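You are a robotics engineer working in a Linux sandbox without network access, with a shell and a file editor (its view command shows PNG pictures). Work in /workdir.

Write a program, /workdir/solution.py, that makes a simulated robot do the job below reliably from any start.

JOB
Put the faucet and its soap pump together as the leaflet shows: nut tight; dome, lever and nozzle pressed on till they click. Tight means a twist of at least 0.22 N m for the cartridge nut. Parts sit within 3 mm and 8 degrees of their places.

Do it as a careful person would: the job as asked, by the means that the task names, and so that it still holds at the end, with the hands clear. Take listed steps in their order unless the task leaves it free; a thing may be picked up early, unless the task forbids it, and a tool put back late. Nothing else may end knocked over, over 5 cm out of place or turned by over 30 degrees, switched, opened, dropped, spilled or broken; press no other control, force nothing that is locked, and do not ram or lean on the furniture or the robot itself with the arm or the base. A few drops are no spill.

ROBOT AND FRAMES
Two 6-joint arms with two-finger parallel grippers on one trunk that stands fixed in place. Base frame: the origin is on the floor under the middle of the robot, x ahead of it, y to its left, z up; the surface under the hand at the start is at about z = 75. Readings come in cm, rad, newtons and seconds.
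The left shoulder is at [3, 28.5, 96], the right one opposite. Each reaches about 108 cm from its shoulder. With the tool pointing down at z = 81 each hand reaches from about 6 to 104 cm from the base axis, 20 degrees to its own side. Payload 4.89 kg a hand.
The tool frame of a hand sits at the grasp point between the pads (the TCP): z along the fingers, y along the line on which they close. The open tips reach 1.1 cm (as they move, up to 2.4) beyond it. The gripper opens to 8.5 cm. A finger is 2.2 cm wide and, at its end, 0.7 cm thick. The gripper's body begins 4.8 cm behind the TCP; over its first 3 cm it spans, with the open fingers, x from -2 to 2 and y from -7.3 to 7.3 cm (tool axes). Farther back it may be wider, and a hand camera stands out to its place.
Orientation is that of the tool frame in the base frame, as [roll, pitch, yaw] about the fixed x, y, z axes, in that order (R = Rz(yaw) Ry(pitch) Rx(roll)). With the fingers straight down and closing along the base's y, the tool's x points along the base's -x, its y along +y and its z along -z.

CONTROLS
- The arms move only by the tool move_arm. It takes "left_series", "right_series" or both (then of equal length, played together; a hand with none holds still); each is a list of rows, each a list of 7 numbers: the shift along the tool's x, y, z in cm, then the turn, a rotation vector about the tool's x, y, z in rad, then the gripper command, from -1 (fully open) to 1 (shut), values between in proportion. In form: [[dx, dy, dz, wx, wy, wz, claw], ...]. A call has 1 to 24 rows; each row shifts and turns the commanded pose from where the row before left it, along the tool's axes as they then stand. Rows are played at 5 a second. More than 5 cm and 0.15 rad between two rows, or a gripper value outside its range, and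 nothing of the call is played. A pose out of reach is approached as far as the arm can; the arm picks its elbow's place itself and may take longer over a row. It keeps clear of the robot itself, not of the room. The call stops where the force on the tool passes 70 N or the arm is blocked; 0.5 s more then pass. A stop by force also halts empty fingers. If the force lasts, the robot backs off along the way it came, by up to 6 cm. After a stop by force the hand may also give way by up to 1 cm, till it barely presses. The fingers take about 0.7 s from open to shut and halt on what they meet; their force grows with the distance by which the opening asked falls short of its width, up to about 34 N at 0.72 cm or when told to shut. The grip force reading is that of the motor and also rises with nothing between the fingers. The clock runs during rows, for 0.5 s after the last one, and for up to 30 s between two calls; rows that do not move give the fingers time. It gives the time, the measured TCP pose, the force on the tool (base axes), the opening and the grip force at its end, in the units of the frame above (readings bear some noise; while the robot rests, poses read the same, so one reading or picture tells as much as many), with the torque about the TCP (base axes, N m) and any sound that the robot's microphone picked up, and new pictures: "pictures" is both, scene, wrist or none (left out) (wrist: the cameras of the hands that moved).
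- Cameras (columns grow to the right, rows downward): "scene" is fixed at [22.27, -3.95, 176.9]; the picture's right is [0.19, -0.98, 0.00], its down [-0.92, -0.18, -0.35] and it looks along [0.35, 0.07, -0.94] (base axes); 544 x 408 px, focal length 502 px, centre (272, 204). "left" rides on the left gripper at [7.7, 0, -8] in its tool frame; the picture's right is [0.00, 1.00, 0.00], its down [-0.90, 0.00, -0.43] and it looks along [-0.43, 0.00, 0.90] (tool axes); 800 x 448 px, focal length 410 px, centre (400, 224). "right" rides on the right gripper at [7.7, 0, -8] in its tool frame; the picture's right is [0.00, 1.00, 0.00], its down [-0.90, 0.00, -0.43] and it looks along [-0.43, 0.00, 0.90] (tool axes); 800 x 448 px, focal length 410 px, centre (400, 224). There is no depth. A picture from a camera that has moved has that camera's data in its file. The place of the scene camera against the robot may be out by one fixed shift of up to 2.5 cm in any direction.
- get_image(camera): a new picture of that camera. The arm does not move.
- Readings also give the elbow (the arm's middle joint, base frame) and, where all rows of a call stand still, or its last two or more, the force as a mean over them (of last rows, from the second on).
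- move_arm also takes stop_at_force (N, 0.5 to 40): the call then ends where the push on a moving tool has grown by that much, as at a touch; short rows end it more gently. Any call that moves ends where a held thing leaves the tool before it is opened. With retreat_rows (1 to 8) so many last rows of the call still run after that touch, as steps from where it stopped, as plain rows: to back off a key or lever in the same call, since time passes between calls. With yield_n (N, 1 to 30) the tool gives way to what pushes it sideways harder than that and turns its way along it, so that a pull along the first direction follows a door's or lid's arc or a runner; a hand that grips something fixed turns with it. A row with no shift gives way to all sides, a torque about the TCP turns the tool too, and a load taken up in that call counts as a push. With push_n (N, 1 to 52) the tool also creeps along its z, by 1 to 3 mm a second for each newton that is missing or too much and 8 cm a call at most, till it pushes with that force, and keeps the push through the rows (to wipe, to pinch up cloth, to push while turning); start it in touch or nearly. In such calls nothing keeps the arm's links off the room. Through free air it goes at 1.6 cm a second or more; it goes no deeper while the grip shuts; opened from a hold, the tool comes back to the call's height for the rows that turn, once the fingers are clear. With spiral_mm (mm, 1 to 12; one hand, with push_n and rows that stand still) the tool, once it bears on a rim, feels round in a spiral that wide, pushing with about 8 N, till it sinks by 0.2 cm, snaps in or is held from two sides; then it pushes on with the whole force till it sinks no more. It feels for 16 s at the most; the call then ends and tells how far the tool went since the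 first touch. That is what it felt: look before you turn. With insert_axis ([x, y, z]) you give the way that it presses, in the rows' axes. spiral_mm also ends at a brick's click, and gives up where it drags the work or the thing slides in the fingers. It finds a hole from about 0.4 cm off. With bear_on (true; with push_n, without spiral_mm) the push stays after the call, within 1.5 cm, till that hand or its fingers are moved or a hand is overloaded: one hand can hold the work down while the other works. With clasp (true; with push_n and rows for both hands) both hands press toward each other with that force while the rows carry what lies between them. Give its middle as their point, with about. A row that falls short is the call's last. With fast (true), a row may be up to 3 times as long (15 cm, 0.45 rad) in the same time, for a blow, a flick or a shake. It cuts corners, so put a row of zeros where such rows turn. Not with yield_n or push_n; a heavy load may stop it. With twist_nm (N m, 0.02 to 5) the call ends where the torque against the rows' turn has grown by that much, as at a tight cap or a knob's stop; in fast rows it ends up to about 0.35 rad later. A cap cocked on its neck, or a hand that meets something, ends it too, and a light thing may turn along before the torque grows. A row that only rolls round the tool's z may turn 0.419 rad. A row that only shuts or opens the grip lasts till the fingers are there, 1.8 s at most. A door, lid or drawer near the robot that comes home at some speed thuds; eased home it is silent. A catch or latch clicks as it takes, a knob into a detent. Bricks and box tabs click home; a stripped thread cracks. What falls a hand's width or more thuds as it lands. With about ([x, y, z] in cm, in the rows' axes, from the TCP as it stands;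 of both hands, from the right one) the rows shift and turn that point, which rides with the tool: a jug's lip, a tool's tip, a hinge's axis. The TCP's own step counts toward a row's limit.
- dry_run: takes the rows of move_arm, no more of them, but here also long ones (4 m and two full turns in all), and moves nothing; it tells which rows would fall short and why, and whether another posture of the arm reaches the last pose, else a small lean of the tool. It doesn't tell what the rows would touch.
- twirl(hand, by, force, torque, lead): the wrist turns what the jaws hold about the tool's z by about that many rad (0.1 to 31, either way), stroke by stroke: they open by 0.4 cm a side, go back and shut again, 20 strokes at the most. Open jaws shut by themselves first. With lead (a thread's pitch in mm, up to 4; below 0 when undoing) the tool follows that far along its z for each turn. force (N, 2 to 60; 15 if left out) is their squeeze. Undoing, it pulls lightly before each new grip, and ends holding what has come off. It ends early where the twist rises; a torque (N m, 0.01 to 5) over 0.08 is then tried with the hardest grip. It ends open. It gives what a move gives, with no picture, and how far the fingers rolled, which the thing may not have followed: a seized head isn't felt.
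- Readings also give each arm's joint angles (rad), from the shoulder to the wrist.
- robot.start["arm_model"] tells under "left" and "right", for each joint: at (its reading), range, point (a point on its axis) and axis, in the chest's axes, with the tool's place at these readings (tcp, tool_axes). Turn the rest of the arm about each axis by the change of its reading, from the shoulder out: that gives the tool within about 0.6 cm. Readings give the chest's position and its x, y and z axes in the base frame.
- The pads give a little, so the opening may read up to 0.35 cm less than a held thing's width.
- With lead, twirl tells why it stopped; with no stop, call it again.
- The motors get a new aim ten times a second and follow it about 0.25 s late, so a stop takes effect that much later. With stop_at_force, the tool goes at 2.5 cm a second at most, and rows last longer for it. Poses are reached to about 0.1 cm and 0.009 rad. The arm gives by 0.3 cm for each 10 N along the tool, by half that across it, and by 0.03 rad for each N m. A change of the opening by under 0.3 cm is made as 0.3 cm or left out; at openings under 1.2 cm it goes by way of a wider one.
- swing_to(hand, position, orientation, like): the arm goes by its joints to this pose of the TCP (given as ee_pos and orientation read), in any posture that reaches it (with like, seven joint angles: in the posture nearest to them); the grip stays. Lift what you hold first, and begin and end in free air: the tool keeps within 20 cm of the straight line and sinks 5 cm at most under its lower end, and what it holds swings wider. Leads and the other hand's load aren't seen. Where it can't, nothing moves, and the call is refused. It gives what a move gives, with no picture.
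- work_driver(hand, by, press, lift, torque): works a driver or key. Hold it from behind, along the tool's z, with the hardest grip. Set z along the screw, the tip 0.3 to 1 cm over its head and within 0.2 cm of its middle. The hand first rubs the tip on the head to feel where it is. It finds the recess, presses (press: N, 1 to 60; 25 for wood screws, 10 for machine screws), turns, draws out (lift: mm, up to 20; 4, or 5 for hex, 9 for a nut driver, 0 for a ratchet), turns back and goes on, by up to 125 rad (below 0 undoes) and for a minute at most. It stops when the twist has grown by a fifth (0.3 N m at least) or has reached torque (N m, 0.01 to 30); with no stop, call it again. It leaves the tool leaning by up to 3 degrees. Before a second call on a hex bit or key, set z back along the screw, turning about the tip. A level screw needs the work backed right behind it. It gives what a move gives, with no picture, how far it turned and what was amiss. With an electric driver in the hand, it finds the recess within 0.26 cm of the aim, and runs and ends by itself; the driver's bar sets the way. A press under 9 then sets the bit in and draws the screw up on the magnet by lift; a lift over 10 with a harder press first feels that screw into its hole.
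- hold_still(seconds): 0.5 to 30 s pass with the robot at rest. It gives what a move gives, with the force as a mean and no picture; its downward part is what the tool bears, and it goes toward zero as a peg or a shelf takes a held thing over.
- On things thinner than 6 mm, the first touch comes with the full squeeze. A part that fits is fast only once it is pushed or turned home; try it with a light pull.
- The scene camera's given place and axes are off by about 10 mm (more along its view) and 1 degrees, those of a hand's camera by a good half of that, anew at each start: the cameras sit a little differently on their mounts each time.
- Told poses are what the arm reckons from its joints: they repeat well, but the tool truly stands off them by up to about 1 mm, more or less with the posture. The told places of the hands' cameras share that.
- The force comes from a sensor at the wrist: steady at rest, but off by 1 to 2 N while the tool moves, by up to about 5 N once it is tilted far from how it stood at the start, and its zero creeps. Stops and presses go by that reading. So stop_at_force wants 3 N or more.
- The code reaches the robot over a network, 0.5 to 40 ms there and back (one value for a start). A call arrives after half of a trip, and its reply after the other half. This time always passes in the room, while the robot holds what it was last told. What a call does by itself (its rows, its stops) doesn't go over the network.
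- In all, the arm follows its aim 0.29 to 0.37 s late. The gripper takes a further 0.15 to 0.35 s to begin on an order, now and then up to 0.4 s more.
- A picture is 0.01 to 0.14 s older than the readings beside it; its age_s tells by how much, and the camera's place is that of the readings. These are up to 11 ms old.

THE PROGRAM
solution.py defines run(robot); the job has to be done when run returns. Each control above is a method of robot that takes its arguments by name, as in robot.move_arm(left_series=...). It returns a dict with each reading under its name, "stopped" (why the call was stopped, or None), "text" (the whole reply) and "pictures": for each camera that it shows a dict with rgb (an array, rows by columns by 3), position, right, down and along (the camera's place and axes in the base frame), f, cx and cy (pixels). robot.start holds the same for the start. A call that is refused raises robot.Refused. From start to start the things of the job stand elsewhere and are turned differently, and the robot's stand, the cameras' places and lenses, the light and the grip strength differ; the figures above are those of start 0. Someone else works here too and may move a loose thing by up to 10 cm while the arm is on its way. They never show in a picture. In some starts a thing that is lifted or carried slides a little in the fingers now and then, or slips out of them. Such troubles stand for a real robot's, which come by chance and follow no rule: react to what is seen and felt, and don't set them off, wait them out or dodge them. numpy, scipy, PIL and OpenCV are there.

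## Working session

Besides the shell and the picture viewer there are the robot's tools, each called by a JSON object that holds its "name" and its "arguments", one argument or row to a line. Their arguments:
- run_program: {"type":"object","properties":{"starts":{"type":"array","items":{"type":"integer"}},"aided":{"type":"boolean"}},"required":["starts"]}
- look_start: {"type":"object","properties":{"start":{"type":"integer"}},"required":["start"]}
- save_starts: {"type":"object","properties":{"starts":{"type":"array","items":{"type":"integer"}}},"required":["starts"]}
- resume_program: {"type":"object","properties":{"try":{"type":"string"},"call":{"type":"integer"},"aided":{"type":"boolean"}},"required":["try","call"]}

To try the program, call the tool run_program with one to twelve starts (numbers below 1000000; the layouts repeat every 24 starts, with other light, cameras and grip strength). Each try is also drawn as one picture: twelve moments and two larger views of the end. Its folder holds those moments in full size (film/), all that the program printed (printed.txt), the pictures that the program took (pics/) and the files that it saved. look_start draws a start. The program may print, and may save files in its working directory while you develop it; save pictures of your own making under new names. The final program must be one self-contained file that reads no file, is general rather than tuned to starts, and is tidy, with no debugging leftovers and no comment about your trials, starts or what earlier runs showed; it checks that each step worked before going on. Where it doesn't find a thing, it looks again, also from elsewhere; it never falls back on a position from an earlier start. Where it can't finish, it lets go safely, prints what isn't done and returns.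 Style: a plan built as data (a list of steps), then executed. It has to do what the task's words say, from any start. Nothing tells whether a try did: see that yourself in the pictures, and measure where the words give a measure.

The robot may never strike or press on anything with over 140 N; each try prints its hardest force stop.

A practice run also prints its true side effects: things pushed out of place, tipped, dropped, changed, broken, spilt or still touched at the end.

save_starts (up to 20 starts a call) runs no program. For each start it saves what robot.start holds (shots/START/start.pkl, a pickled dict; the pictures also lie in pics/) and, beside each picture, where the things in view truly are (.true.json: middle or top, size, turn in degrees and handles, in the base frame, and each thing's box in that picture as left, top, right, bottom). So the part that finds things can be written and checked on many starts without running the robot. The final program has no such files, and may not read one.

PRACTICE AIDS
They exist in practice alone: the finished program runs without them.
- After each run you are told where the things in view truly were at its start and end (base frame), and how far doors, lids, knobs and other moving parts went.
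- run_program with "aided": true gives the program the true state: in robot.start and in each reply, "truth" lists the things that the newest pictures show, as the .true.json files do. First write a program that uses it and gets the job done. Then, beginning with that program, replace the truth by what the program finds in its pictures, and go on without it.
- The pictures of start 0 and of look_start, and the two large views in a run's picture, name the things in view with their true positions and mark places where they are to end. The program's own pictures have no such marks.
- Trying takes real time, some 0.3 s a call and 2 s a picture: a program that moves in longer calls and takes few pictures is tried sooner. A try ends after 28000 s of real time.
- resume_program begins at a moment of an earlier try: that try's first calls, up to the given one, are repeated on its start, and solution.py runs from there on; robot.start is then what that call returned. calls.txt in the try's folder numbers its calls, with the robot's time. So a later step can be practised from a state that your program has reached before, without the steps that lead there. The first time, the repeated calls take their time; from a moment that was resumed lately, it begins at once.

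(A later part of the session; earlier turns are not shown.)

{"name": "run_program", "arguments": {
  "starts": [0,1,2,3,4,7,9,11,15,17,20,22],
  "aided": true
}}

```text
start 0: the program ran to its end; ended at 92 s after 49 calls; force stops 0; side effects: none; picture: runs/009_start0/film.png
truly, at the start (base frame, cm): bearing ring middle [49.0, -3.9, 75.4], turned -63.0 degrees; bearing ring middle [51.8, -35.0, 75.4], turned -160.0 degrees; swivel spout middle [67.5, 8.0, 78.3], turned -107.0 degrees; faucet cartridge middle [82.8, -29.0, 78.2], turned 67.0 degrees; soap pump middle [48.2, 22.6, 77.9], turned 20.0 degrees; cartridge nut middle [58.3, -7.4, 75.9], turned -45.0 degrees; dome cover middle [60.1, -20.3, 76.3], turned -117.0 degrees; faucet lever middle [74.2, -35.7, 76.9], turned -142.0 degrees; pump nozzle middle [51.8, 3.9, 76.2], turned 97.0 degrees; spout rest middle [65.7, 11.9, 77.5], turned -87.0 degrees; pump block middle [72.0, 25.5, 76.0], turned -90.0 degrees; kick board clip middle [55.8, -45.5, 75.7], turned -90.0 degrees; oak kick board middle [63.0, -54.9, 80.4], turned -180.0 degrees; kick board clip middle [68.8, -45.5, 75.7], turned -90.0 degrees
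truly, at the end (base frame, cm): bearing ring middle [49.0, -3.9, 75.4], turned -63.0 degrees; bearing ring middle [51.8, -35.0, 75.4], turned -160.0 degrees; swivel spout middle [67.5, 8.0, 78.3], turned -107.0 degrees; faucet cartridge middle [82.8, -29.0, 78.2], turned 67.0 degrees; soap pump middle [48.2, 22.6, 77.9], turned 20.0 degrees; cartridge nut middle [58.3, -7.4, 75.9], turned -45.0 degrees; dome cover middle [60.1, -20.3, 76.3], turned -117.0 degrees; faucet lever middle [74.2, -35.7, 76.9], turned -142.0 degrees; pump nozzle middle [51.8, 3.9, 76.2], turned 97.0 degrees; kick board clip middle [55.8, -45.5, 75.7], turned -90.0 degrees; oak kick board middle [63.0, -54.9, 80.4], turned -180.0 degrees; board rest middle [63.0, -54.2, 76.3], turned 180.0 degrees; kick board clip middle [68.8, -45.5, 75.7], turned -90.0 degrees; pump block middle [72.0, 25.5, 76.0], turned -90.0 degrees
0.7979603215732448 [65.99073602 -1.15603218 82.67145921]

start 1: the program ran to its end; ended at 93 s after 50 calls; force stops 0; side effects: none; picture: runs/009_start1/film.png
truly, at the start (base frame, cm): bearing ring middle [37.7, -14.4, 75.4], turned 147.0 degrees; bearing ring middle [38.0, -36.0, 75.4], turned -5.0 degrees; swivel spout middle [43.7, 23.7, 78.6], turned -86.0 degrees; faucet cartridge middle [63.9, -9.7, 78.2], turned 45.0 degrees; soap pump middle [70.1, 8.2, 77.9], turned -24.0 degrees; cartridge nut middle [45.0, 1.4, 75.9], turned 40.0 degrees; dome cover middle [51.1, -19.8, 76.3], turned -112.0 degrees; faucet lever middle [72.5, -29.1, 76.9], turned -142.0 degrees; pump nozzle middle [47.8, 33.2, 76.2], turned 12.0 degrees; spout rest middle [56.0, 20.5, 77.5], turned -90.0 degrees; pump block middle [62.0, 30.5, 76.0],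 turned -90.0 degrees; faucet leaflet middle [82.9, 0.0, 88.3], turned -90.0 degrees; kick board clip middle [58.8, -40.5, 75.7], turned -90.0 degrees; oak kick board middle [53.0, -49.9, 80.4], turned -180.0 degrees; kick board clip middle [45.8, -40.5, 75.7], turned -90.0 degrees
truly, at the end (base frame, cm): bearing ring middle [37.7, -14.4, 75.4], turned 147.0 degrees; bearing ring middle [38.0, -36.0, 75.4], turned -5.0 degrees; swivel spout middle [43.7, 23.7, 78.6], turned -86.0 degrees; faucet cartridge middle [63.9, -9.7, 78.2], turned 45.0 degrees; soap pump middle [70.1, 8.2, 77.9], turned -24.0 degrees; cartridge nut middle [45.0, 1.4, 75.9], turned 40.0 degrees; dome cover middle [51.1, -19.8, 76.3], turned -112.0 degrees; faucet lever middle [72.5, -29.1, 76.9], turned -142.0 degrees; pump nozzle middle [47.8, 33.2, 76.2], turned 12.0 degrees; oak kick board middle [53.0, -49.9, 80.4], turned -180.0 degrees; kick board clip middle [45.8, -40.5, 75.7], turned -90.0 degrees; board rest middle [53.0, -49.2, 76.3], turned 180.0 degrees; kick board clip middle [58.8, -40.5, 75.7], turned -90.0 degrees; pump block middle [62.0, 30.5, 76.0], turned -90.0 degrees; spout rest middle [56.0, 20.5, 77.5], turned -90.0 degrees; cabinet floor panel middle [53.0, -70.5, 76.9], turned -90.0 degrees
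0.6799465741250215 [56.61856025  2.97695709 82.64495514]

start 2: the program ran to its end; ended at 93 s after 50 calls; force stops 0; side effects: none; picture: runs/009_start2/film.png
truly, at the start (base frame, cm): bearing ring middle [82.4, 7.3, 75.4], turned 26.0 degrees; bearing ring middle [93.3, 24.4, 75.4], turned -3.0 degrees; swivel spout middle [86.9, 5.4, 77.9], turned 139.0 degrees; faucet cartridge middle [77.6, 29.6, 78.2], turned 85.0 degrees; soap pump middle [65.7, 0.2, 77.9], turned -133.0 degrees; cartridge nut middle [85.5, 28.8, 75.9], turned 57.0 degrees; dome cover middle [63.7, 23.5, 76.3], turned -22.0 degrees; faucet lever middle [73.8, 38.4, 76.9], turned 108.0 degrees; pump nozzle middle [80.4, -21.0, 76.2], turned 160.0 degrees; faucet leaflet middle [45.2, 0.0, 88.3], turned 91.0 degrees; pump block middle [68.0, -20.5, 76.0], turned 90.0 degrees
truly, at the end (base frame, cm): bearing ring middle [82.4, 7.3, 75.4], turned 26.0 degrees; bearing ring middle [93.3, 24.4, 75.4], turned -3.0 degrees; swivel spout middle [86.9, 5.4, 77.9], turned 139.0 degrees; faucet cartridge middle [77.6, 29.6, 78.2], turned 85.0 degrees; soap pump middle [65.7, 0.2, 77.9], turned -133.0 degrees; cartridge nut middle [85.5, 28.8, 75.9], turned 57.0 degrees; dome cover middle [63.7, 23.5, 76.3], turned -22.0 degrees; faucet lever middle [73.8, 38.4, 76.9], turned 108.0 degrees; pump nozzle middle [80.4, -21.0, 76.2], turned 160.0 degrees; kick board clip middle [71.2, 50.5, 75.7], turned 90.0 degrees; pump block middle [68.0, -20.5, 76.0], turned 90.0 degrees; oak kick board middle [77.0, 59.9, 80.4], turned 0.0 degrees
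0.7711064523081468 [73.60915626  6.71053051 81.56434428]

start 3: the program crashed; ended at 69 s after 38 calls; force stops 0; side effects: none; picture: runs/009_start3/film.png
truly, at the start (base frame, cm): bearing ring middle [58.8, -30.5, 75.4], turned 115.0 degrees; bearing ring middle [59.0, -43.2, 75.4], turned 165.0 degrees; swivel spout middle [52.9, 10.3, 77.9], turned -70.0 degrees; faucet cartridge middle [76.6, -44.1, 78.2], turned -138.0 degrees; soap pump middle [75.2, -18.5, 77.9], turned -25.0 degrees; cartridge nut middle [67.1, -44.5, 75.9], turned 85.0 degrees; dome cover middle [53.5, -19.1, 76.3], turned 105.0 degrees; faucet lever middle [86.5, -48.2, 76.9], turned 28.0 degrees; pump nozzle middle [76.5, -8.8, 76.2], turned 173.0 degrees; spout rest middle [66.0, 0.5, 77.5], turned -90.0 degrees; pump block middle [72.0, 10.5, 76.0], turned -90.0 degrees; kick board clip middle [55.9, -60.5, 75.7], turned -90.0 degrees; kick board clip middle [68.9, -60.5, 75.7], turned -90.0 degrees; oak kick board middle [63.0, -69.9, 80.4], turned -180.0 degrees
truly, at the end (base frame, cm): bearing ring middle [58.8, -30.5, 75.4], turned 115.0 degrees; bearing ring middle [59.0, -43.2, 75.4], turned 165.0 degrees; swivel spout middle [52.9, 10.3, 77.9], turned -70.0 degrees; faucet cartridge middle [76.6, -44.1, 78.2], turned -138.0 degrees; soap pump middle [75.2, -18.5, 77.9], turned -25.0 degrees; cartridge nut middle [67.1, -44.5, 75.9], turned 85.0 degrees; dome cover middle [53.5, -19.1, 76.3], turned 105.0 degrees; faucet lever middle [86.5, -48.2, 76.9], turned 28.0 degrees; pump nozzle middle [76.5, -8.8, 76.2], turned 173.0 degrees; spout rest middle [66.0, 0.5, 77.5], turned -90.0 degrees; pump block middle [72.0, 10.5, 76.0], turned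 -90.0 degrees; faucet leaflet middle [92.9, -20.0, 88.3], turned -90.0 degrees; kick board clip middle [55.9, -60.5, 75.7], turned -90.0 degrees; oak kick board middle [63.0, -69.9, 80.4], turned -180.0 degrees; kick board clip middle [68.9, -60.5, 75.7], turned -90.0 degrees
0.8273793174255566 [ 66.26595167 -16.50378637  81.49104204]
skip
skip
Traceback (most recent call last):
  File "solution.py", line 716, in run
    try: _run(rec)
         ~~~~^^^^^
  File "solution.py", line 699, in run
    a.follow(shift(z=12)@P,P); a.look(); a.follow(shift(z=12)@P)
    ~~~~~~~~^^^^^^^^^^^^^^^^^
  File "solution.py", line 665, in follow
    stopped = self.play(poses + [start])
  File "solution.py", line 653, in play
    self.note(self.robot.move_arm(**{f"{self.name}_series": rows}, pictures="none", **options))
              ~~~~~~~~~~~~~~~~~~~^^^^^^^^^^^^^^^^^^^^^^^^^^^^^^^^^^^^^^^^^^^^^^^^^^^^^^^^^^^^^
  File "solution.py", line 711, in call
    rep=getattr(s._r,name)(**k); s.log.append((name,k,s._pack(rep))); return rep
Refused: row 1 steps farther than a row can; nothing moved

start 4: the program ran to its end; ended at 92 s after 50 calls; force stops 0; side effects: none; picture: runs/009_start4/film.png
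truly, at the start (base frame, cm): bearing ring middle [42.5, -6.0, 75.4], turned 70.0 degrees; bearing ring middle [79.4, -40.5, 75.4], turned 85.0 degrees; swivel spout middle [43.7, 2.5, 76.9], turned 134.0 degrees; faucet cartridge middle [44.0, -34.1, 78.2], turned -148.0 degrees; soap pump middle [72.6, 27.3, 77.9], turned 166.0 degrees; cartridge nut middle [47.8, -24.3, 75.9], turned -63.0 degrees; dome cover middle [64.2, -28.3, 76.3], turned -96.0 degrees; faucet lever middle [80.6, -28.5, 76.9], turned 69.0 degrees; pump nozzle middle [52.1, 26.3, 76.2], turned 58.0 degrees; pump block middle [62.0, 25.5, 76.0], turned -90.0 degrees; spout rest middle [56.0, 15.5, 77.5], turned -90.0 degrees; faucet leaflet middle [83.4, 0.9, 88.3], turned -87.0 degrees
truly, at the end (base frame, cm): bearing ring middle [42.5, -6.0, 75.4], turned 70.0 degrees; bearing ring middle [79.4, -40.5, 75.4], turned 85.0 degrees; swivel spout middle [43.7, 2.5, 76.9], turned 134.0 degrees; faucet cartridge middle [44.0, -34.1, 78.2], turned -148.0 degrees; soap pump middle [72.6, 27.3, 77.9], turned 166.0 degrees; cartridge nut middle [47.8, -24.3, 75.9], turned -63.0 degrees; dome cover middle [64.2, -28.3, 76.3], turned -96.0 degrees; faucet lever middle [80.6, -28.5, 76.9], turned 69.0 degrees; pump nozzle middle [52.1, 26.3, 76.2], turned 58.0 degrees; oak kick board middle [53.0, -54.9, 80.4], turned -180.0 degrees; kick board clip middle [45.8, -45.5, 75.7], turned -90.0 degrees; kick board clip middle [58.8, -45.5, 75.7], turned -90.0 degrees; board rest middle [53.0, -54.2, 76.3], turned 180.0 degrees; pump block middle [62.0, 25.5, 76.0], turned -90.0 degrees; spout rest middle [56.0, 15.5, 77.5], turned -90.0 degrees
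0.7366982964839695 [56.01942158 -1.23473599 83.04787136]

start 7: the program ran to its end; ended at 90 s after 49 calls; force stops 0; side effects: none; picture: runs/009_start7/film.png
truly, at the start (base frame, cm): bearing ring middle [62.0, -2.1, 75.4], turned 142.0 degrees; bearing ring middle [64.1, -25.0, 75.4], turned -138.0 degrees; swivel spout middle [63.0, 1.0, 77.9], turned 7.0 degrees; faucet cartridge middle [54.7, -21.2, 78.2], turned 11.0 degrees; soap pump middle [66.6, 32.9, 77.9], turned -111.0 degrees; cartridge nut middle [79.2, -16.5, 75.9], turned -73.0 degrees; dome cover middle [83.3, 5.8, 76.3], turned 121.0 degrees; faucet lever middle [89.2, -28.4, 76.9], turned -35.0 degrees; pump nozzle middle [53.0, 15.4, 76.2], turned -12.0 degrees; kick board clip middle [60.8, -40.5, 75.7], turned -90.0 degrees
truly, at the end (base frame, cm): bearing ring middle [62.0, -2.1, 75.4], turned 142.0 degrees; bearing ring middle [64.1, -25.0, 75.4], turned -138.0 degrees; swivel spout middle [63.0, 1.0, 77.9], turned 7.0 degrees; faucet cartridge middle [54.7, -21.2, 78.2], turned 11.0 degrees; soap pump middle [66.6, 32.9, 77.9], turned -111.0 degrees; cartridge nut middle [79.2, -16.5, 75.9], turned -73.0 degrees; dome cover middle [83.3, 5.8, 76.3], turned 121.0 degrees; faucet lever middle [89.2, -28.4, 76.9], turned -35.0 degrees; pump nozzle middle [53.0, 15.4, 76.2], turned -12.0 degrees; oak kick board middle [68.0, -49.9, 80.4], turned -180.0 degrees; kick board clip middle [60.8, -40.5, 75.7], turned -90.0 degrees; board rest middle [68.0, -49.2, 76.3], turned 180.0 degrees; kick board clip middle [73.8, -40.5, 75.7], turned -90.0 degrees; pump block middle [77.0, 30.5, 76.0], turned -90.0 degrees; spout rest middle [71.0, 20.5, 77.5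], turned -90.0 degrees
0.8441963590323306 [71.61205106  3.91464513 81.68323603]

start 9: the program ran to its end; ended at 92 s after 49 calls; force stops 0; side effects: none; picture: runs/009_start9/film.png
truly, at the start (base frame, cm): bearing ring middle [63.3, 5.8, 75.4], turned 120.0 degrees; bearing ring middle [81.8, 7.3, 75.4], turned 48.0 degrees; swivel spout middle [81.8, -15.5, 78.6], turned 123.0 degrees; faucet cartridge middle [95.2, -3.8, 78.2], turned -18.0 degrees; soap pump middle [79.3, -30.2, 77.9], turned -136.0 degrees; cartridge nut middle [81.7, 33.0, 75.9], turned -120.0 degrees; dome cover middle [63.6, 29.1, 76.3], turned -66.0 degrees; faucet lever middle [75.1, 20.7, 76.9], turned 80.0 degrees; pump nozzle middle [65.6, -9.0, 76.2], turned 59.0 degrees; kick board clip middle [71.2, 40.5, 75.7], turned 90.0 degrees; oak kick board middle [77.0, 49.9, 80.4], turned 0.0 degrees; kick board clip middle [84.2, 40.5, 75.7], turned 90.0 degrees; faucet leaflet middle [45.3, -1.6, 88.3], turned 90.0 degrees; board rest middle [77.0, 49.2, 76.3], turned 0.0 degrees; pump block middle [68.0, -30.5, 76.0], turned 90.0 degrees
truly, at the end (base frame, cm): bearing ring middle [63.3, 5.8, 75.4], turned 120.0 degrees; bearing ring middle [81.8, 7.3, 75.4], turned 48.0 degrees; swivel spout middle [81.8, -15.5, 78.6], turned 123.0 degrees; faucet cartridge middle [95.2, -3.8, 78.2], turned -18.0 degrees; soap pump middle [79.3, -30.2, 77.9], turned -136.0 degrees; cartridge nut middle [81.7, 33.0, 75.9], turned -120.0 degrees; dome cover middle [63.6, 29.1, 76.3], turned -66.0 degrees; faucet lever middle [75.1, 20.7, 76.9], turned 80.0 degrees; pump nozzle middle [65.6, -9.0, 76.2], turned 59.0 degrees; pump block middle [68.0, -30.5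, 76.0], turned 90.0 degrees; plinth leaflet middle [46.1, 70.5, 88.3], turned 90.0 degrees; kick board clip middle [71.2, 40.5, 75.7], turned 90.0 degrees; oak kick board middle [77.0, 49.9, 80.4], turned 0.0 degrees; board rest middle [77.0, 49.2, 76.3], turned 0.0 degrees
0.824250249412324 [73.57174034 -3.91250443 81.04948516]

start 11: the program ran to its end; ended at 93 s after 50 calls; force stops 0; side effects: none; picture: runs/009_start11/film.png
truly, at the start (base frame, cm): bearing ring middle [44.2, 4.3, 75.4], turned -88.0 degrees; bearing ring middle [49.3, -18.0, 75.4], turned 45.0 degrees; swivel spout middle [52.0, 21.1, 78.6], turned 91.0 degrees; faucet cartridge middle [36.8, -16.2, 78.2], turned -58.0 degrees; soap pump middle [68.3, 34.4, 77.9], turned 40.0 degrees; cartridge nut middle [64.0, -17.1, 75.9], turned 115.0 degrees; dome cover middle [59.6, -26.9, 76.3], turned -148.0 degrees; faucet lever middle [46.6, -4.8, 76.9], turned 104.0 degrees; pump nozzle middle [41.8, 29.1, 76.2], turned -168.0 degrees; pump block middle [62.0, 30.5, 76.0], turned -90.0 degrees; spout rest middle [47.2, 18.7, 77.5], turned -95.0 degrees; faucet leaflet middle [83.3, 1.7, 88.3], turned -92.0 degrees
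truly, at the end (base frame, cm): bearing ring middle [44.2, 4.3, 75.4], turned -88.0 degrees; bearing ring middle [49.3, -18.0, 75.4], turned 45.0 degrees; swivel spout middle [52.0, 21.1, 78.6], turned 91.0 degrees; faucet cartridge middle [36.8, -16.2, 78.2], turned -58.0 degrees; soap pump middle [68.3, 34.4, 77.9], turned 40.0 degrees; cartridge nut middle [64.0, -17.1, 75.9], turned 115.0 degrees; dome cover middle [59.6, -26.9, 76.3], turned -148.0 degrees; faucet lever middle [46.6, -4.8, 76.9], turned 104.0 degrees; pump nozzle middle [41.8, 29.1, 76.2], turned -168.0 degrees; oak kick board middle [53.0, -49.9, 80.4], turned -180.0 degrees; kick board clip middle [45.8, -40.5, 75.7], turned -90.0 degrees; board rest middle [53.0, -49.2, 76.3], turned 180.0 degrees; kick board clip middle [58.8, -40.5, 75.7], turned -90.0 degrees; pump block middle [62.0, 30.5, 76.0], turned -90.0 degrees; spout rest middle [47.2, 18.7, 77.5], turned -95.0 degrees; cabinet floor panel middle [53.0, -70.5, 76.9], turned -90.0 degrees
0.7662613456662319 [56.56172444  3.49595963 82.04644   ]

start 15: the program ran to its end; ended at 93 s after 50 calls; force stops 0; side effects: none; picture: runs/009_start15/film.png
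truly, at the start (base frame, cm): bearing ring middle [68.1, -30.9, 75.4], turned -69.0 degrees; bearing ring middle [77.0, -22.8, 75.4], turned 50.0 degrees; swivel spout middle [66.6, 20.9, 80.4], turned -95.0 degrees; faucet cartridge middle [67.0, -21.8, 78.2], turned -40.0 degrees; soap pump middle [54.2, 10.2, 77.9], turned -143.0 degrees; cartridge nut middle [50.0, -24.0, 75.9], turned -64.0 degrees; dome cover middle [74.2, -14.0, 76.3], turned -17.0 degrees; faucet lever middle [55.8, -7.6, 76.9], turned -82.0 degrees; pump nozzle middle [59.9, 30.0, 76.2], turned 69.0 degrees; kick board clip middle [55.8, -40.5, 75.7], turned -90.0 degrees; kick board clip middle [68.8, -40.5, 75.7], turned -90.0 degrees; oak kick board middle [63.0, -49.9, 80.4], turned -180.0 degrees; spout rest middle [66.9, 20.8, 77.5], turned -95.0 degrees
truly, at the end (base frame, cm): bearing ring middle [68.1, -30.9, 75.4], turned -69.0 degrees; bearing ring middle [77.0, -22.8, 75.4], turned 50.0 degrees; swivel spout middle [66.6, 20.9, 80.4], turned -95.0 degrees; faucet cartridge middle [67.0, -21.8, 78.2], turned -40.0 degrees; soap pump middle [54.2, 10.2, 77.9], turned -143.0 degrees; cartridge nut middle [50.0, -24.0, 75.9], turned -64.0 degrees; dome cover middle [74.2, -14.0, 76.3], turned -17.0 degrees; faucet lever middle [55.8, -7.6, 76.9], turned -82.0 degrees; pump nozzle middle [59.9, 30.0, 76.2], turned 69.0 degrees; oak kick board middle [63.0, -49.9, 80.4], turned -180.0 degrees; kick board clip middle [55.8, -40.5, 75.7], turned -90.0 degrees; board rest middle [63.0, -49.2, 76.3], turned 180.0 degrees; kick board clip middle [68.8, -40.5, 75.7], turned -90.0 degrees; pump block middle [72.0, 30.5, 76.0], turned -90.0 degrees; spout rest middle [66.9, 20.8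, 77.5], turned -95.0 degrees; cabinet floor panel middle [63.0, -70.5, 76.9], turned -90.0 degrees
0.7244711744584329 [66.46715566  2.80839019 81.62938495]

start 17: the program ran to its end; ended at 94 s after 49 calls; force stops 0; side effects: none; picture: runs/009_start17/film.png
truly, at the start (base frame, cm): bearing ring middle [54.5, -22.4, 75.4], turned -168.0 degrees; bearing ring middle [46.4, -19.2, 75.4], turned -148.0 degrees; swivel spout middle [74.6, 6.8, 76.9], turned 57.0 degrees; faucet cartridge middle [48.4, 7.6, 78.2], turned -112.0 degrees; soap pump middle [46.0, -2.1, 77.9], turned -49.0 degrees; cartridge nut middle [54.1, -35.5, 75.9], turned -62.0 degrees; dome cover middle [68.2, -29.1, 76.3], turned -13.0 degrees; faucet lever middle [79.6, -34.8, 76.9], turned -116.0 degrees; pump nozzle middle [44.3, 16.6, 76.2], turned -71.0 degrees; kick board clip middle [63.8, -45.5, 75.7], turned -90.0 degrees; oak kick board middle [58.0, -54.9, 80.4], turned -180.0 degrees; spout rest middle [61.0, 15.5, 77.5], turned -90.0 degrees; board rest middle [58.0, -54.2, 76.3], turned 180.0 degrees; kick board clip middle [50.8, -45.5, 75.7], turned -90.0 degrees; pump block middle [67.0, 25.5, 76.0], turned -90.0 degrees
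truly, at the end (base frame, cm): bearing ring middle [54.5, -22.4, 75.4], turned -168.0 degrees; bearing ring middle [46.4, -19.2, 75.4], turned -148.0 degrees; swivel spout middle [74.6, 6.8, 76.9], turned 57.0 degrees; faucet cartridge middle [48.4, 7.6, 78.2], turned -112.0 degrees; soap pump middle [46.0, -2.1, 77.9], turned -49.0 degrees; cartridge nut middle [54.1, -35.5, 75.9], turned -62.0 degrees; dome cover middle [68.2, -29.1, 76.3], turned -13.0 degrees; faucet lever middle [79.6, -34.8, 76.9], turned -116.0 degrees; pump nozzle middle [44.3, 16.6, 76.2], turned -71.0 degrees; oak kick board middle [58.0, -54.9, 80.4], turned -180.0 degrees; kick board clip middle [50.8, -45.5, 75.7], turned -90.0 degrees; kick board clip middle [63.8, -45.5, 75.7], turned -90.0 degrees; board rest middle [58.0, -54.2, 76.3], turned 180.0 degrees; pump block middle [67.0, 25.5, 76.0], turned -90.0 degrees; spout rest middle [61.0, 15.5, 77.5], turned -90.0 degrees
0.7364380154651561 [62.36222882 -1.83064146 81.90925091]

start 20: the program ran to its end; ended at 94 s after 50 calls; force stops 0; side effects: none; picture: runs/009_start20/film.png
truly, at the start (base frame, cm): bearing ring middle [87.3, -25.0, 75.4], turned -159.0 degrees; bearing ring middle [56.4, -17.7, 75.4], turned -69.0 degrees; swivel spout middle [65.4, 11.6, 77.9], turned -81.0 degrees; faucet cartridge middle [56.3, -3.4, 78.2], turned -78.0 degrees; soap pump middle [78.7, 28.5, 77.9], turned -116.0 degrees; cartridge nut middle [73.9, -22.9, 75.9], turned 48.0 degrees; dome cover middle [77.1, -9.3, 76.3], turned -164.0 degrees; faucet lever middle [92.7, -33.5, 76.9], turned 87.0 degrees; pump nozzle middle [60.0, 33.5, 76.2], turned -121.0 degrees; spout rest middle [66.0, 20.5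, 77.5], turned -90.0 degrees; pump block middle [72.0, 30.5, 76.0], turned -90.0 degrees
truly, at the end (base frame, cm): bearing ring middle [87.3, -25.0, 75.4], turned -159.0 degrees; bearing ring middle [56.4, -17.7, 75.4], turned -69.0 degrees; swivel spout middle [65.4, 11.6, 77.9], turned -81.0 degrees; soap pump middle [78.7, 28.5, 77.9], turned -116.0 degrees; cartridge nut middle [73.9, -22.9, 75.9], turned 48.0 degrees; dome cover middle [77.1, -9.3, 76.3], turned -164.0 degrees; faucet lever middle [92.7, -33.5, 76.9], turned 87.0 degrees; oak kick board middle [63.0, -49.9, 80.4], turned -180.0 degrees; kick board clip middle [55.8, -40.5, 75.7], turned -90.0 degrees; board rest middle [63.0, -49.2, 76.3], turned 180.0 degrees; kick board clip middle [68.8, -40.5, 75.7], turned -90.0 degrees; pump block middle [72.0, 30.5, 76.0], turned -90.0 degrees; spout rest middle [66.0, 20.5, 77.5], turned -90.0 degrees; cabinet floor panel middle [63.0, -70.5, 76.9], turned -90.0 degrees
0.7810286741920531 [66.36271476  3.22026855 81.61839512]

start 22: the program ran to its end; ended at 92 s after 49 calls; force stops 0; side effects: none; picture: runs/009_start22/film.png
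truly, at the start (base frame, cm): bearing ring middle [46.7, -17.1, 75.4], turned -138.0 degrees; bearing ring middle [41.1, -25.6, 75.4], turned -100.0 degrees; swivel spout middle [63.5, 5.0, 76.9], turned 36.0 degrees; faucet cartridge middle [70.0, -16.0, 78.2], turned 102.0 degrees; soap pump middle [70.3, -7.9, 77.9], turned -53.0 degrees; cartridge nut middle [51.6, -31.2, 75.9], turned -17.0 degrees; dome cover middle [64.1, -25.6, 76.3], turned -155.0 degrees; faucet lever middle [38.4, -46.3, 76.9], turned -6.0 degrees; pump nozzle middle [41.5, 7.2, 76.2], turned -1.0 degrees; pump block middle [62.0, 20.5, 76.0], turned -90.0 degrees; spout rest middle [56.0, 10.6, 77.5], turned -90.0 degrees; kick board clip middle [58.8, -50.5, 75.7], turned -90.0 degrees; oak kick board middle [53.0, -59.9, 80.4], turned -180.0 degrees; kick board clip middle [45.8, -50.5, 75.7], turned -90.0 degrees; board rest middle [53.0, -59.2, 76.3], turned 180.0 degrees
truly, at the end (base frame, cm): bearing ring middle [46.7, -17.1, 75.4], turned -138.0 degrees; bearing ring middle [41.1, -25.6, 75.4], turned -100.0 degrees; swivel spout middle [63.5, 5.0, 76.9], turned 36.0 degrees; faucet cartridge middle [70.0, -16.0, 78.2], turned 102.0 degrees; soap pump middle [70.3, -7.9, 77.9], turned -53.0 degrees; cartridge nut middle [51.6, -31.2, 75.9], turned -17.0 degrees; dome cover middle [64.1, -25.6, 76.3], turned -155.0 degrees; faucet lever middle [38.4, -46.3, 76.9], turned -6.0 degrees; pump nozzle middle [41.5, 7.2, 76.2], turned -1.0 degrees; oak kick board middle [53.0, -59.9, 80.4], turned -180.0 degrees; kick board clip middle [45.8, -50.5, 75.7], turned -90.0 degrees; kick board clip middle [58.8, -50.5, 75.7], turned -90.0 degrees; board rest middle [53.0, -59.2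, 76.3], turned 180.0 degrees; pump block middle [62.0, 20.5, 76.0], turned -90.0 degrees; spout rest middle [56.0, 10.6, 77.5], turned -90.0 degrees
0.6938704400033374 [56.18454332 -7.14218999 81.39059929]
```

```bash
cd /workdir; ls -la . dev runs | head -100; wc -l dev/*.py
```

```text
.:
total 72
drwxr-xr-x  8 agent agent  4096 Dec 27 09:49 .
drwxr-xr-x 22 root  root   4096 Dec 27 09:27 ..
drwxr-xr-x  2 agent agent  4096 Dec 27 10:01 dev
drwxr-xr-x  2 agent agent  4096 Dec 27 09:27 pics
drwxr-xr-x 20 agent agent  4096 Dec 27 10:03 runs
drwxr-xr-x 26 agent agent  4096 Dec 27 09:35 shots
-rw-r--r--  1 agent agent 34240 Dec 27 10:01 solution.py
drwxr-xr-x  3 agent agent  4096 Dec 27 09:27 start0
drwxr-xr-x  2 agent agent  4096 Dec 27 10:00 tmp

dev:
total 100
drwxr-xr-x 2 agent agent  4096 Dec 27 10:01 .
drwxr-xr-x 8 agent agent  4096 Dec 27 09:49 ..
-rw-r--r-- 1 agent agent  2318 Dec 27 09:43 ba.py
-rw-r--r-- 1 agent agent  1403 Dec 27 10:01 collect.py
-rw-r--r-- 1 agent agent  2015 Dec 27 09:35 lib0.py
-rw-r--r-- 1 agent agent   727 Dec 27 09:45 m1.py
-rw-r--r-- 1 agent agent  1623 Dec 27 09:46 m2.py
-rw-r--r-- 1 agent agent  1465 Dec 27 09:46 m3.py
-rw-r--r-- 1 agent agent  1476 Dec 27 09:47 m4.py
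-rw-r--r-- 1 agent agent  3551 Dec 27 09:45 meas.py
-rw-r--r-- 1 agent agent   384 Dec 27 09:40 mont.py
-rw-r--r-- 1 agent agent  8025 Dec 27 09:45 p1_geom.py
-rw-r--r-- 1 agent agent  4020 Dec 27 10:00 p2_models.py
-rw-r--r-- 1 agent agent 14646 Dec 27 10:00 p3_vision.py
-rw-r--r-- 1 agent agent  5461 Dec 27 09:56 p4_arm.py
-rw-r--r-- 1 agent agent   685 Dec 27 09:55 rec.py
-rw-r--r-- 1 agent agent    78 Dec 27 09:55 stub.py
-rw-r--r-- 1 agent agent   674 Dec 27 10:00 t1.py
-rw-r--r-- 1 agent agent  1492 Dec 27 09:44 tri.py
-rw-r--r-- 1 agent agent  2074 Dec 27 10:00 util.py

runs:
total 80
drwxr-xr-x 20 agent agent 4096 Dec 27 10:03 .
drwxr-xr-x  8 agent agent 4096 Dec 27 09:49 ..
drwxr-xr-x  3 agent agent 4096 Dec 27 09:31 002_start1
drwxr-xr-x  4 agent agent 4096 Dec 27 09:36 004_start1
drwxr-xr-x  4 agent agent 4096 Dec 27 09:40 005_start1
drwxr-xr-x  4 agent agent 4096 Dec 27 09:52 006_start1
drwxr-xr-x  4 agent agent 4096 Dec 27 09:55 007_start2
drwxr-xr-x  4 agent agent 4096 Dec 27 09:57 008_start2
drwxr-xr-x  4 agent agent 4096 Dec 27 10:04 009_start0
drwxr-xr-x  4 agent agent 4096 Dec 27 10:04 009_start1
drwxr-xr-x  4 agent agent 4096 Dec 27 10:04 009_start11
drwxr-xr-x  4 agent agent 4096 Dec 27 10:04 009_start15
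drwxr-xr-x  4 agent agent 4096 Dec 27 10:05 009_start17
drwxr-xr-x  4 agent agent 4096 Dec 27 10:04 009_start2
drwxr-xr-x  4 agent agent 4096 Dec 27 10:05 009_start20
drwxr-xr-x  4 agent agent 4096 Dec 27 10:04 009_start22
drwxr-xr-x  4 agent agent 4096 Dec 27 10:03 009_start3
drwxr-xr-x  4 agent agent 4096 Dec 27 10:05 009_start4
drwxr-xr-x  4 agent agent 4096 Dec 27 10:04 009_start7
drwxr-xr-x  4 agent agent 4096 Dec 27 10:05 009_start9
   39 dev/ba.py
   29 dev/collect.py
   42 dev/lib0.py
    9 dev/m1.py
   16 dev/m2.py
   21 dev/m3.py
   16 dev/m4.py
   57 dev/meas.py
    6 dev/mont.py
  202 dev/p1_geom.py
   67 dev/p2_models.py
  288 dev/p3_vision.py
  114 dev/p4_arm.py
   17 dev/rec.py
    3 dev/stub.py
   14 dev/t1.py
   26 dev/tri.py
   34 dev/util.py
 1000 total
```

```bash
cd /workdir; cat dev/p1_geom.py dev/p2_models.py
```

```text
"""Assembles the kitchen faucet and its soap pump as the leaflet shows.

Lengths are in cm, angles in rad; a pose is a 4 x 4 matrix in the base frame. Parts are found and
measured by matching the edges of simple solid models against pictures of the hand cameras.
"""
import itertools
from dataclasses import dataclass, field

import cv2
import numpy as np
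from scipy.spatial.transform import Rotation

# ------------------------------------------------------------------------------------ geometry

X, Y, Z = np.eye(3)
TABLE = 75.0


def shift(x=0.0, y=0.0, z=0.0):
    pose = np.eye(4)
    pose[:3, 3] = x, y, z
    return pose


def turn(axis, angle=1.0):
    pose = np.eye(4)
    pose[:3, :3] = cv2.Rodrigues(np.asarray(axis, float) * angle)[0]
    return pose


def inverse(pose):
    out = np.eye(4)
    out[:3, :3] = pose[:3, :3].T
    out[:3, 3] = -pose[:3, :3].T @ pose[:3, 3]
    return out


def carry(pose, points):
    return np.asarray(points, float) @ pose[:3, :3].T + pose[:3, 3]


def rotvec(pose):
    return Rotation.from_matrix(pose[:3, :3]).as_rotvec()


def from_twist(twist):
    return shift(*twist[:3]) @ turn(twist[3:])


def to_twist(pose):
    return np.r_[pose[:3, 3], rotvec(pose)]


def norm(vectors):
    return np.sqrt(np.sum(np.square(vectors), axis=-1))


def wrap(angle):
    return (angle + np.pi) % (2 * np.pi) - np.pi


def heading(vector):
    return np.arctan2(vector[1], vector[0])


def lean(pose):
    """The angle between a pose's z axis and the vertical."""
    return np.arccos(np.clip(pose[2, 2], -1, 1))


def turn_onto(start, end):
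    """The shortest turn that takes one direction onto another."""
    axis = np.cross(start, end)
    if norm(axis) < 1e-9:
        return np.eye(4) if np.dot(start, end) > 0 else turn(X if abs(start[0]) < 0.9 else Y, np.pi)
    return turn(axis / norm(axis), np.arctan2(norm(axis), np.dot(start, end)))


def line_samples(a, b, step):
    count = max(1, int(norm(b - a) / step + 0.5))
    share = (np.arange(count)[:, None] + 0.5) / count
    return a + share * (b - a), np.tile((b - a) / norm(b - a), (count, 1))


def circle_samples(radius, z, step):
    count = max(8, int(2 * np.pi * radius / step))
    angle = np.arange(count) * 2 * np.pi / count
    cos, sin = np.cos(angle), np.sin(angle)
    return np.c_[radius * cos, radius * sin, np.full(count, z)], np.c_[-sin, cos, np.zeros(count)]


class Round:
    """A cylinder, cone or tube about the z axis of its frame; rims names the ends that show an edge."""

    def __init__(self, low, high, radius, top_radius=None, bore=0.0, frame=None, rims="lh", tint=None):
        self.low, self.high, self.radius, self.bore = low, high, radius, bore
        self.top_radius = radius if top_radius is None else top_radius
        self.slope = (self.top_radius - radius) / (high - low)
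        self.frame = np.eye(4) if frame is None else frame
        self.unframe = inverse(self.frame)
        self.rims, self.tint = rims, tint

    def distance(self, points):
        p = carry(self.unframe, points)
        r, z = np.hypot(p[..., 0], p[..., 1]), p[..., 2]
        side = (r - self.radius - self.slope * (np.clip(z, self.low, self.high) - self.low)) / np.hypot(1, self.slope)
        if self.bore:
            side = np.maximum(side, self.bore - r)
        end = np.maximum(self.low - z, z - self.high)
        return np.where((side > 0) & (end > 0), np.hypot(side, end), np.maximum(side, end))

    def edges(self, eye, step):
        """Runs of (points, directions) that may show as edges from the eye."""
        runs = []
        for end, z, radius in (("l", self.low, self.radius), ("h", self.high, self.top_radius)):
            if end in self.rims:
                runs += [circle_samples(r, z, step) for r in (radius, self.bore) if r]
        ex, ey, ez = carry(self.unframe, eye)
        cosine = (self.radius + self.slope * (ez - self.low)) / max(np.hypot(ex, ey), 1e-9)
        if abs(cosine) < 1:
            for angle in np.arctan2(ey, ex) + np.array([1, -1]) * np.arccos(cosine):
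                out = np.array([np.cos(angle), np.sin(angle), 0])
                runs.append(line_samples(out * self.radius + Z * self.low, out * self.top_radius + Z * self.high, step))
        return [(carry(self.frame, p), d @ self.frame[:3, :3].T) for p, d in runs]

    def skin(self, step):
        levels = np.linspace(self.low, self.high, 2 + int((self.high - self.low) / step))
        rings = [circle_samples(self.radius + self.slope * (z - self.low), z, step)[0] for z in levels]
        return carry(self.frame, np.vstack(rings))


class Block:
    """A box with the given spans along the axes of its frame."""

    def __init__(self, xs, ys, zs, frame=None, tint=None):
        self.spans = np.array([xs, ys, zs], float)
        self.middle, self.half = self.spans.mean(1), abs(self.spans[:, 1] - self.spans[:, 0]) / 2
        self.frame = np.eye(4) if frame is None else frame
        self.unframe = inverse(self.frame)
        self.tint = tint

    def distance(self, points):
        q = abs(carry(self.unframe, points) - self.middle) - self.half
        most = np.maximum(np.maximum(q[..., 0], q[..., 1]), q[..., 2])
        return np.where(most > 0, norm(np.maximum(q, 0)), most)

    def edges(self, eye, step):
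        runs = []
        for axis, signs in itertools.product(range(3), itertools.product((-1, 1), repeat=2)):
            a, b = (self.middle + self.half * np.insert(signs, axis, end) for end in (-1, 1))
            runs.append(line_samples(a, b, step))
        return [(carry(self.frame, p), d @ self.frame[:3, :3].T) for p, d in runs]

    def skin(self, step):
        ticks = [np.linspace(a, b, 2 + int(abs(b - a) / step)) for a, b in self.spans]
        grid = np.stack(np.meshgrid(*ticks), -1).reshape(-1, 3)
        return carry(self.frame, grid[(abs(grid - self.middle) > self.half - 1e-6).any(1)])


def pipe(path, radius, tint=None):
    """Round pieces along a bent path."""
    path = np.array(path, float)
    return [Round(0, norm(b - a), radius, frame=shift(*a) @ turn_onto(Z, (b - a) / norm(b - a)),
                  rims="h" if i == len(path) - 2 else "", tint=tint)
            for i, (a, b) in enumerate(zip(path, path[1:]))]


class Shape:
    """A rigid thing made of solids, in its own frame."""

    def __init__(self, solids, marks=(), step=0.25):
        self.solids, self.marks, self.step = list(solids), list(marks), step
        self.skin = np.vstack([solid.skin(max(0.4, step)) for solid in self.solids])
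        self.middle = (self.skin.min(0) + self.skin.max(0)) / 2
        self.reach = norm(self.skin - self.middle).max()

    def distance(self, points):
        return np.min([solid.distance(points) for solid in self.solids], axis=0)

    def hides(self, points, eye):
        """Which points lie behind the shape for the eye (all in the shape's frame)."""
        rays = eye - points
        rays /= norm(rays)[:, None]
        nearest = np.sum((self.middle - points) * rays, axis=1)
        spare = self.reach ** 2 - np.sum((points + nearest[:, None] * rays - self.middle) ** 2, axis=1)
        chord = np.sqrt(np.maximum(spare, 0))
        travel, end = np.maximum(nearest - chord, 0.1), np.minimum(nearest + chord, norm(eye - points))
        hidden = np.zeros(len(points), bool)
        live = np.flatnonzero(travel < end)
        while len(live):
            gap = self.distance(points[live] + travel[live, None] * rays[live])
            hidden[live[gap < -0.015]] = True
            travel[live] += np.maximum(gap, 0.15 + 0.1 * np.minimum(travel[live], 2))
            live = live[(gap >= -0.015) & (travel[live] < end[live])]
        return hidden

    def edges(self, eye, step=None):
        """Points and directions of the edges that the eye sees."""
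        runs = [run for solid in self.solids + self.marks for run in solid.edges(eye, step or self.step)]
        points, directions = (np.vstack(column) for column in zip(*runs))
        seen = ~self.hides(points, eye)
        return points[seen], directions[seen]


# -------------------------------------------------------------------------------------- models
# Each part has its origin under the middle of its round body, z up as assembled and x to the front.

BRASS, BLUE, PLAIN, WOOD, BENCH = range(5)
DECK_TOP = TABLE + 7.0
PUMP_SEAT = 11.0
FULL_OPENING = 8.53


def disc(radius, z, x=0.0, y=0.0):
    return Round(z - 0.01, z, radius, frame=shift(x, y), rims="h")


DECK = Shape([Block((-5.42, 5.42), (-6.45, 14.87), (-2.55, 0), tint=PLAIN),
              Round(0, 0.58, 2.89, tint=PLAIN),
              Round(0.58, 4.6, 1.95, rims="", tint=BRASS),
              Round(4.6, 8.2, 1.95, bore=1.6, rims="h", tint=BRASS),
              Round(0, 1.18, 1.98, bore=1.0, frame=shift(y=PUMP_SEAT), tint=PLAIN)], step=0.35)
DECK_FEET = Shape([Block((-5, 5), (-5.9, -3.4), (-7, -2.5)), Block((-5, 5), (12.7, 15.0), (-7, -2.5)),
                   Block((-1, 1), (-8.9, -5.9), (-7, -6.6)), Block((-1, 1), (15, 17.8), (-7, -6.6)),
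                   Round(-7, -2.5, 2.0)], step=1.0)
RING = Shape([Round(0, 0.8, 2.57, bore=2.07, tint=PLAIN)])
SPOUT_PATH = [(2.2, 0, 1.72), (14.3, 0, 6.8), (15.2, 0, 6.85), (15.8, 0, 6.3), (16.0, 0, 5.3), (16.0, 0, 3.6)]
SPOUT = Shape([Round(0, 4.5, 2.57, bore=2.1, tint=PLAIN)] + pipe(SPOUT_PATH, 0.97, PLAIN), step=0.3)
CARTRIDGE = Shape([Round(0, 3.6, 1.47, tint=BLUE), Round(3.6, 4.95, 1.1, tint=BLUE),
                   Block((-0.48, 0.48), (-0.48, 0.48), (4.95, 6.48), tint=BRASS),
                   Block((1.3, 1.83), (-0.27, 0.27), (0.8, 3.1), tint=PLAIN)], step=0.15)
NUT = Shape([Round(0, 1.45, 2.42, bore=2.05, rims="l", tint=BRASS),
             Round(1.45, 1.8, 2.42, bore=1.15, rims="h", tint=BRASS)])
DOME = Shape([Round(0, 1.83, 2.84, bore=2.5, tint=PLAIN), Round(1.83, 2.35, 2.84, 2.6, bore=2.0, rims="", tint=PLAIN),
              Round(2.35, 2.7, 2.6, 1.95, bore=1.17, rims="", tint=PLAIN)], marks=[disc(1.17, 2.7)])
LEVER = Shape([Round(0, 1.55, 1.87, tint=PLAIN), Round(1.55, 2.37, 1.9, rims="h", tint=PLAIN),
               Round(2.37, 2.7, 1.9, 1.6, rims="h", tint=PLAIN),
               Block((1.5, 8.15), (-0.65, 0.65), (-0.25, 0.15), frame=shift(z=2.05) @ turn(Y, -0.21), tint=PLAIN)],
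              marks=[disc(0.25, 2.7, 0.6, 0.4), disc(0.25, 2.7, 0.6, -0.4)], step=0.2)
PUMP = Shape([Round(0, 3.0, 0.7, tint=PLAIN), Round(3.0, 4.36, 1.3, tint=PLAIN), Round(4.36, 5.84, 0.45, tint=PLAIN)],
             step=0.15)
NOZZLE = Shape([Round(0, 1.4, 1.23, tint=PLAIN), Round(1.4, 2.25, 1.27, rims="", tint=PLAIN),
                Round(2.25, 2.4, 1.27, 1.11, rims="h", tint=PLAIN)]
               + pipe([(1.1, 0, 1.85), (5.05, 0, 1.85), (5.6, 0, 1.25)], 0.26, PLAIN), step=0.15)
SPOUT_REST = Shape([Block((-11, 11), (-4, 4), (0, 1.2), tint=WOOD),
                    Round(1.2, 2.9, 1.95, frame=shift(-7.0), tint=WOOD),
                    Block((7.4, 9.8), (-1.2, 1.2), (1.2, 4.9), tint=WOOD)], step=0.5)
PUMP_BLOCK = Shape([Block((-2.5, 2.5), (-2.5, 2.5), (0, 2), tint=WOOD)], marks=[disc(0.8, 2)], step=0.35)
LEAFLET = Shape([Block((-0.3, 0), (-21, 21), (0, 30.4), frame=turn(Y, -0.52), tint=PLAIN)], step=1.0)


def tip_reach(opening):
    """How far the fingertips stand beyond the TCP."""
    return np.sqrt(5.75 ** 2 - (opening / 2 - 0.55) ** 2) - 3.3


def finger_solids(opening):
    inner, tip = opening / 2, tip_reach(opening)
    return [Block((-half, half), (side * inner, side * (inner + thick)), (tip - back, tip - front))
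            for side in (-1, 1)
            for half, thick, back, front in ((1.1, 0.75, 3.8, 0), (0.8, 1.45, 4, 0.9), (1.5, 2.7, 6.2, 3.8))]


def hand_skin(opening):
    """Points on the outside of the gripper, its camera and its mount, in the tool frame."""
    span = max(6.4, opening / 2 + 3)
    body = [Block((-2, 2), (-span, span), (-9.7, -4.8)), Round(-19, -9.5, 3.9),
            Block((-4.9, -2), (-1.7, 1.7), (-11.5, -7.6)), Block((4, 9.4), (-2.2, 2.2), (-12, -7.3))]
    return np.vstack([solid.skin(0.75) for solid in finger_solids(opening)] + [solid.skin(1.6) for solid in body])
```

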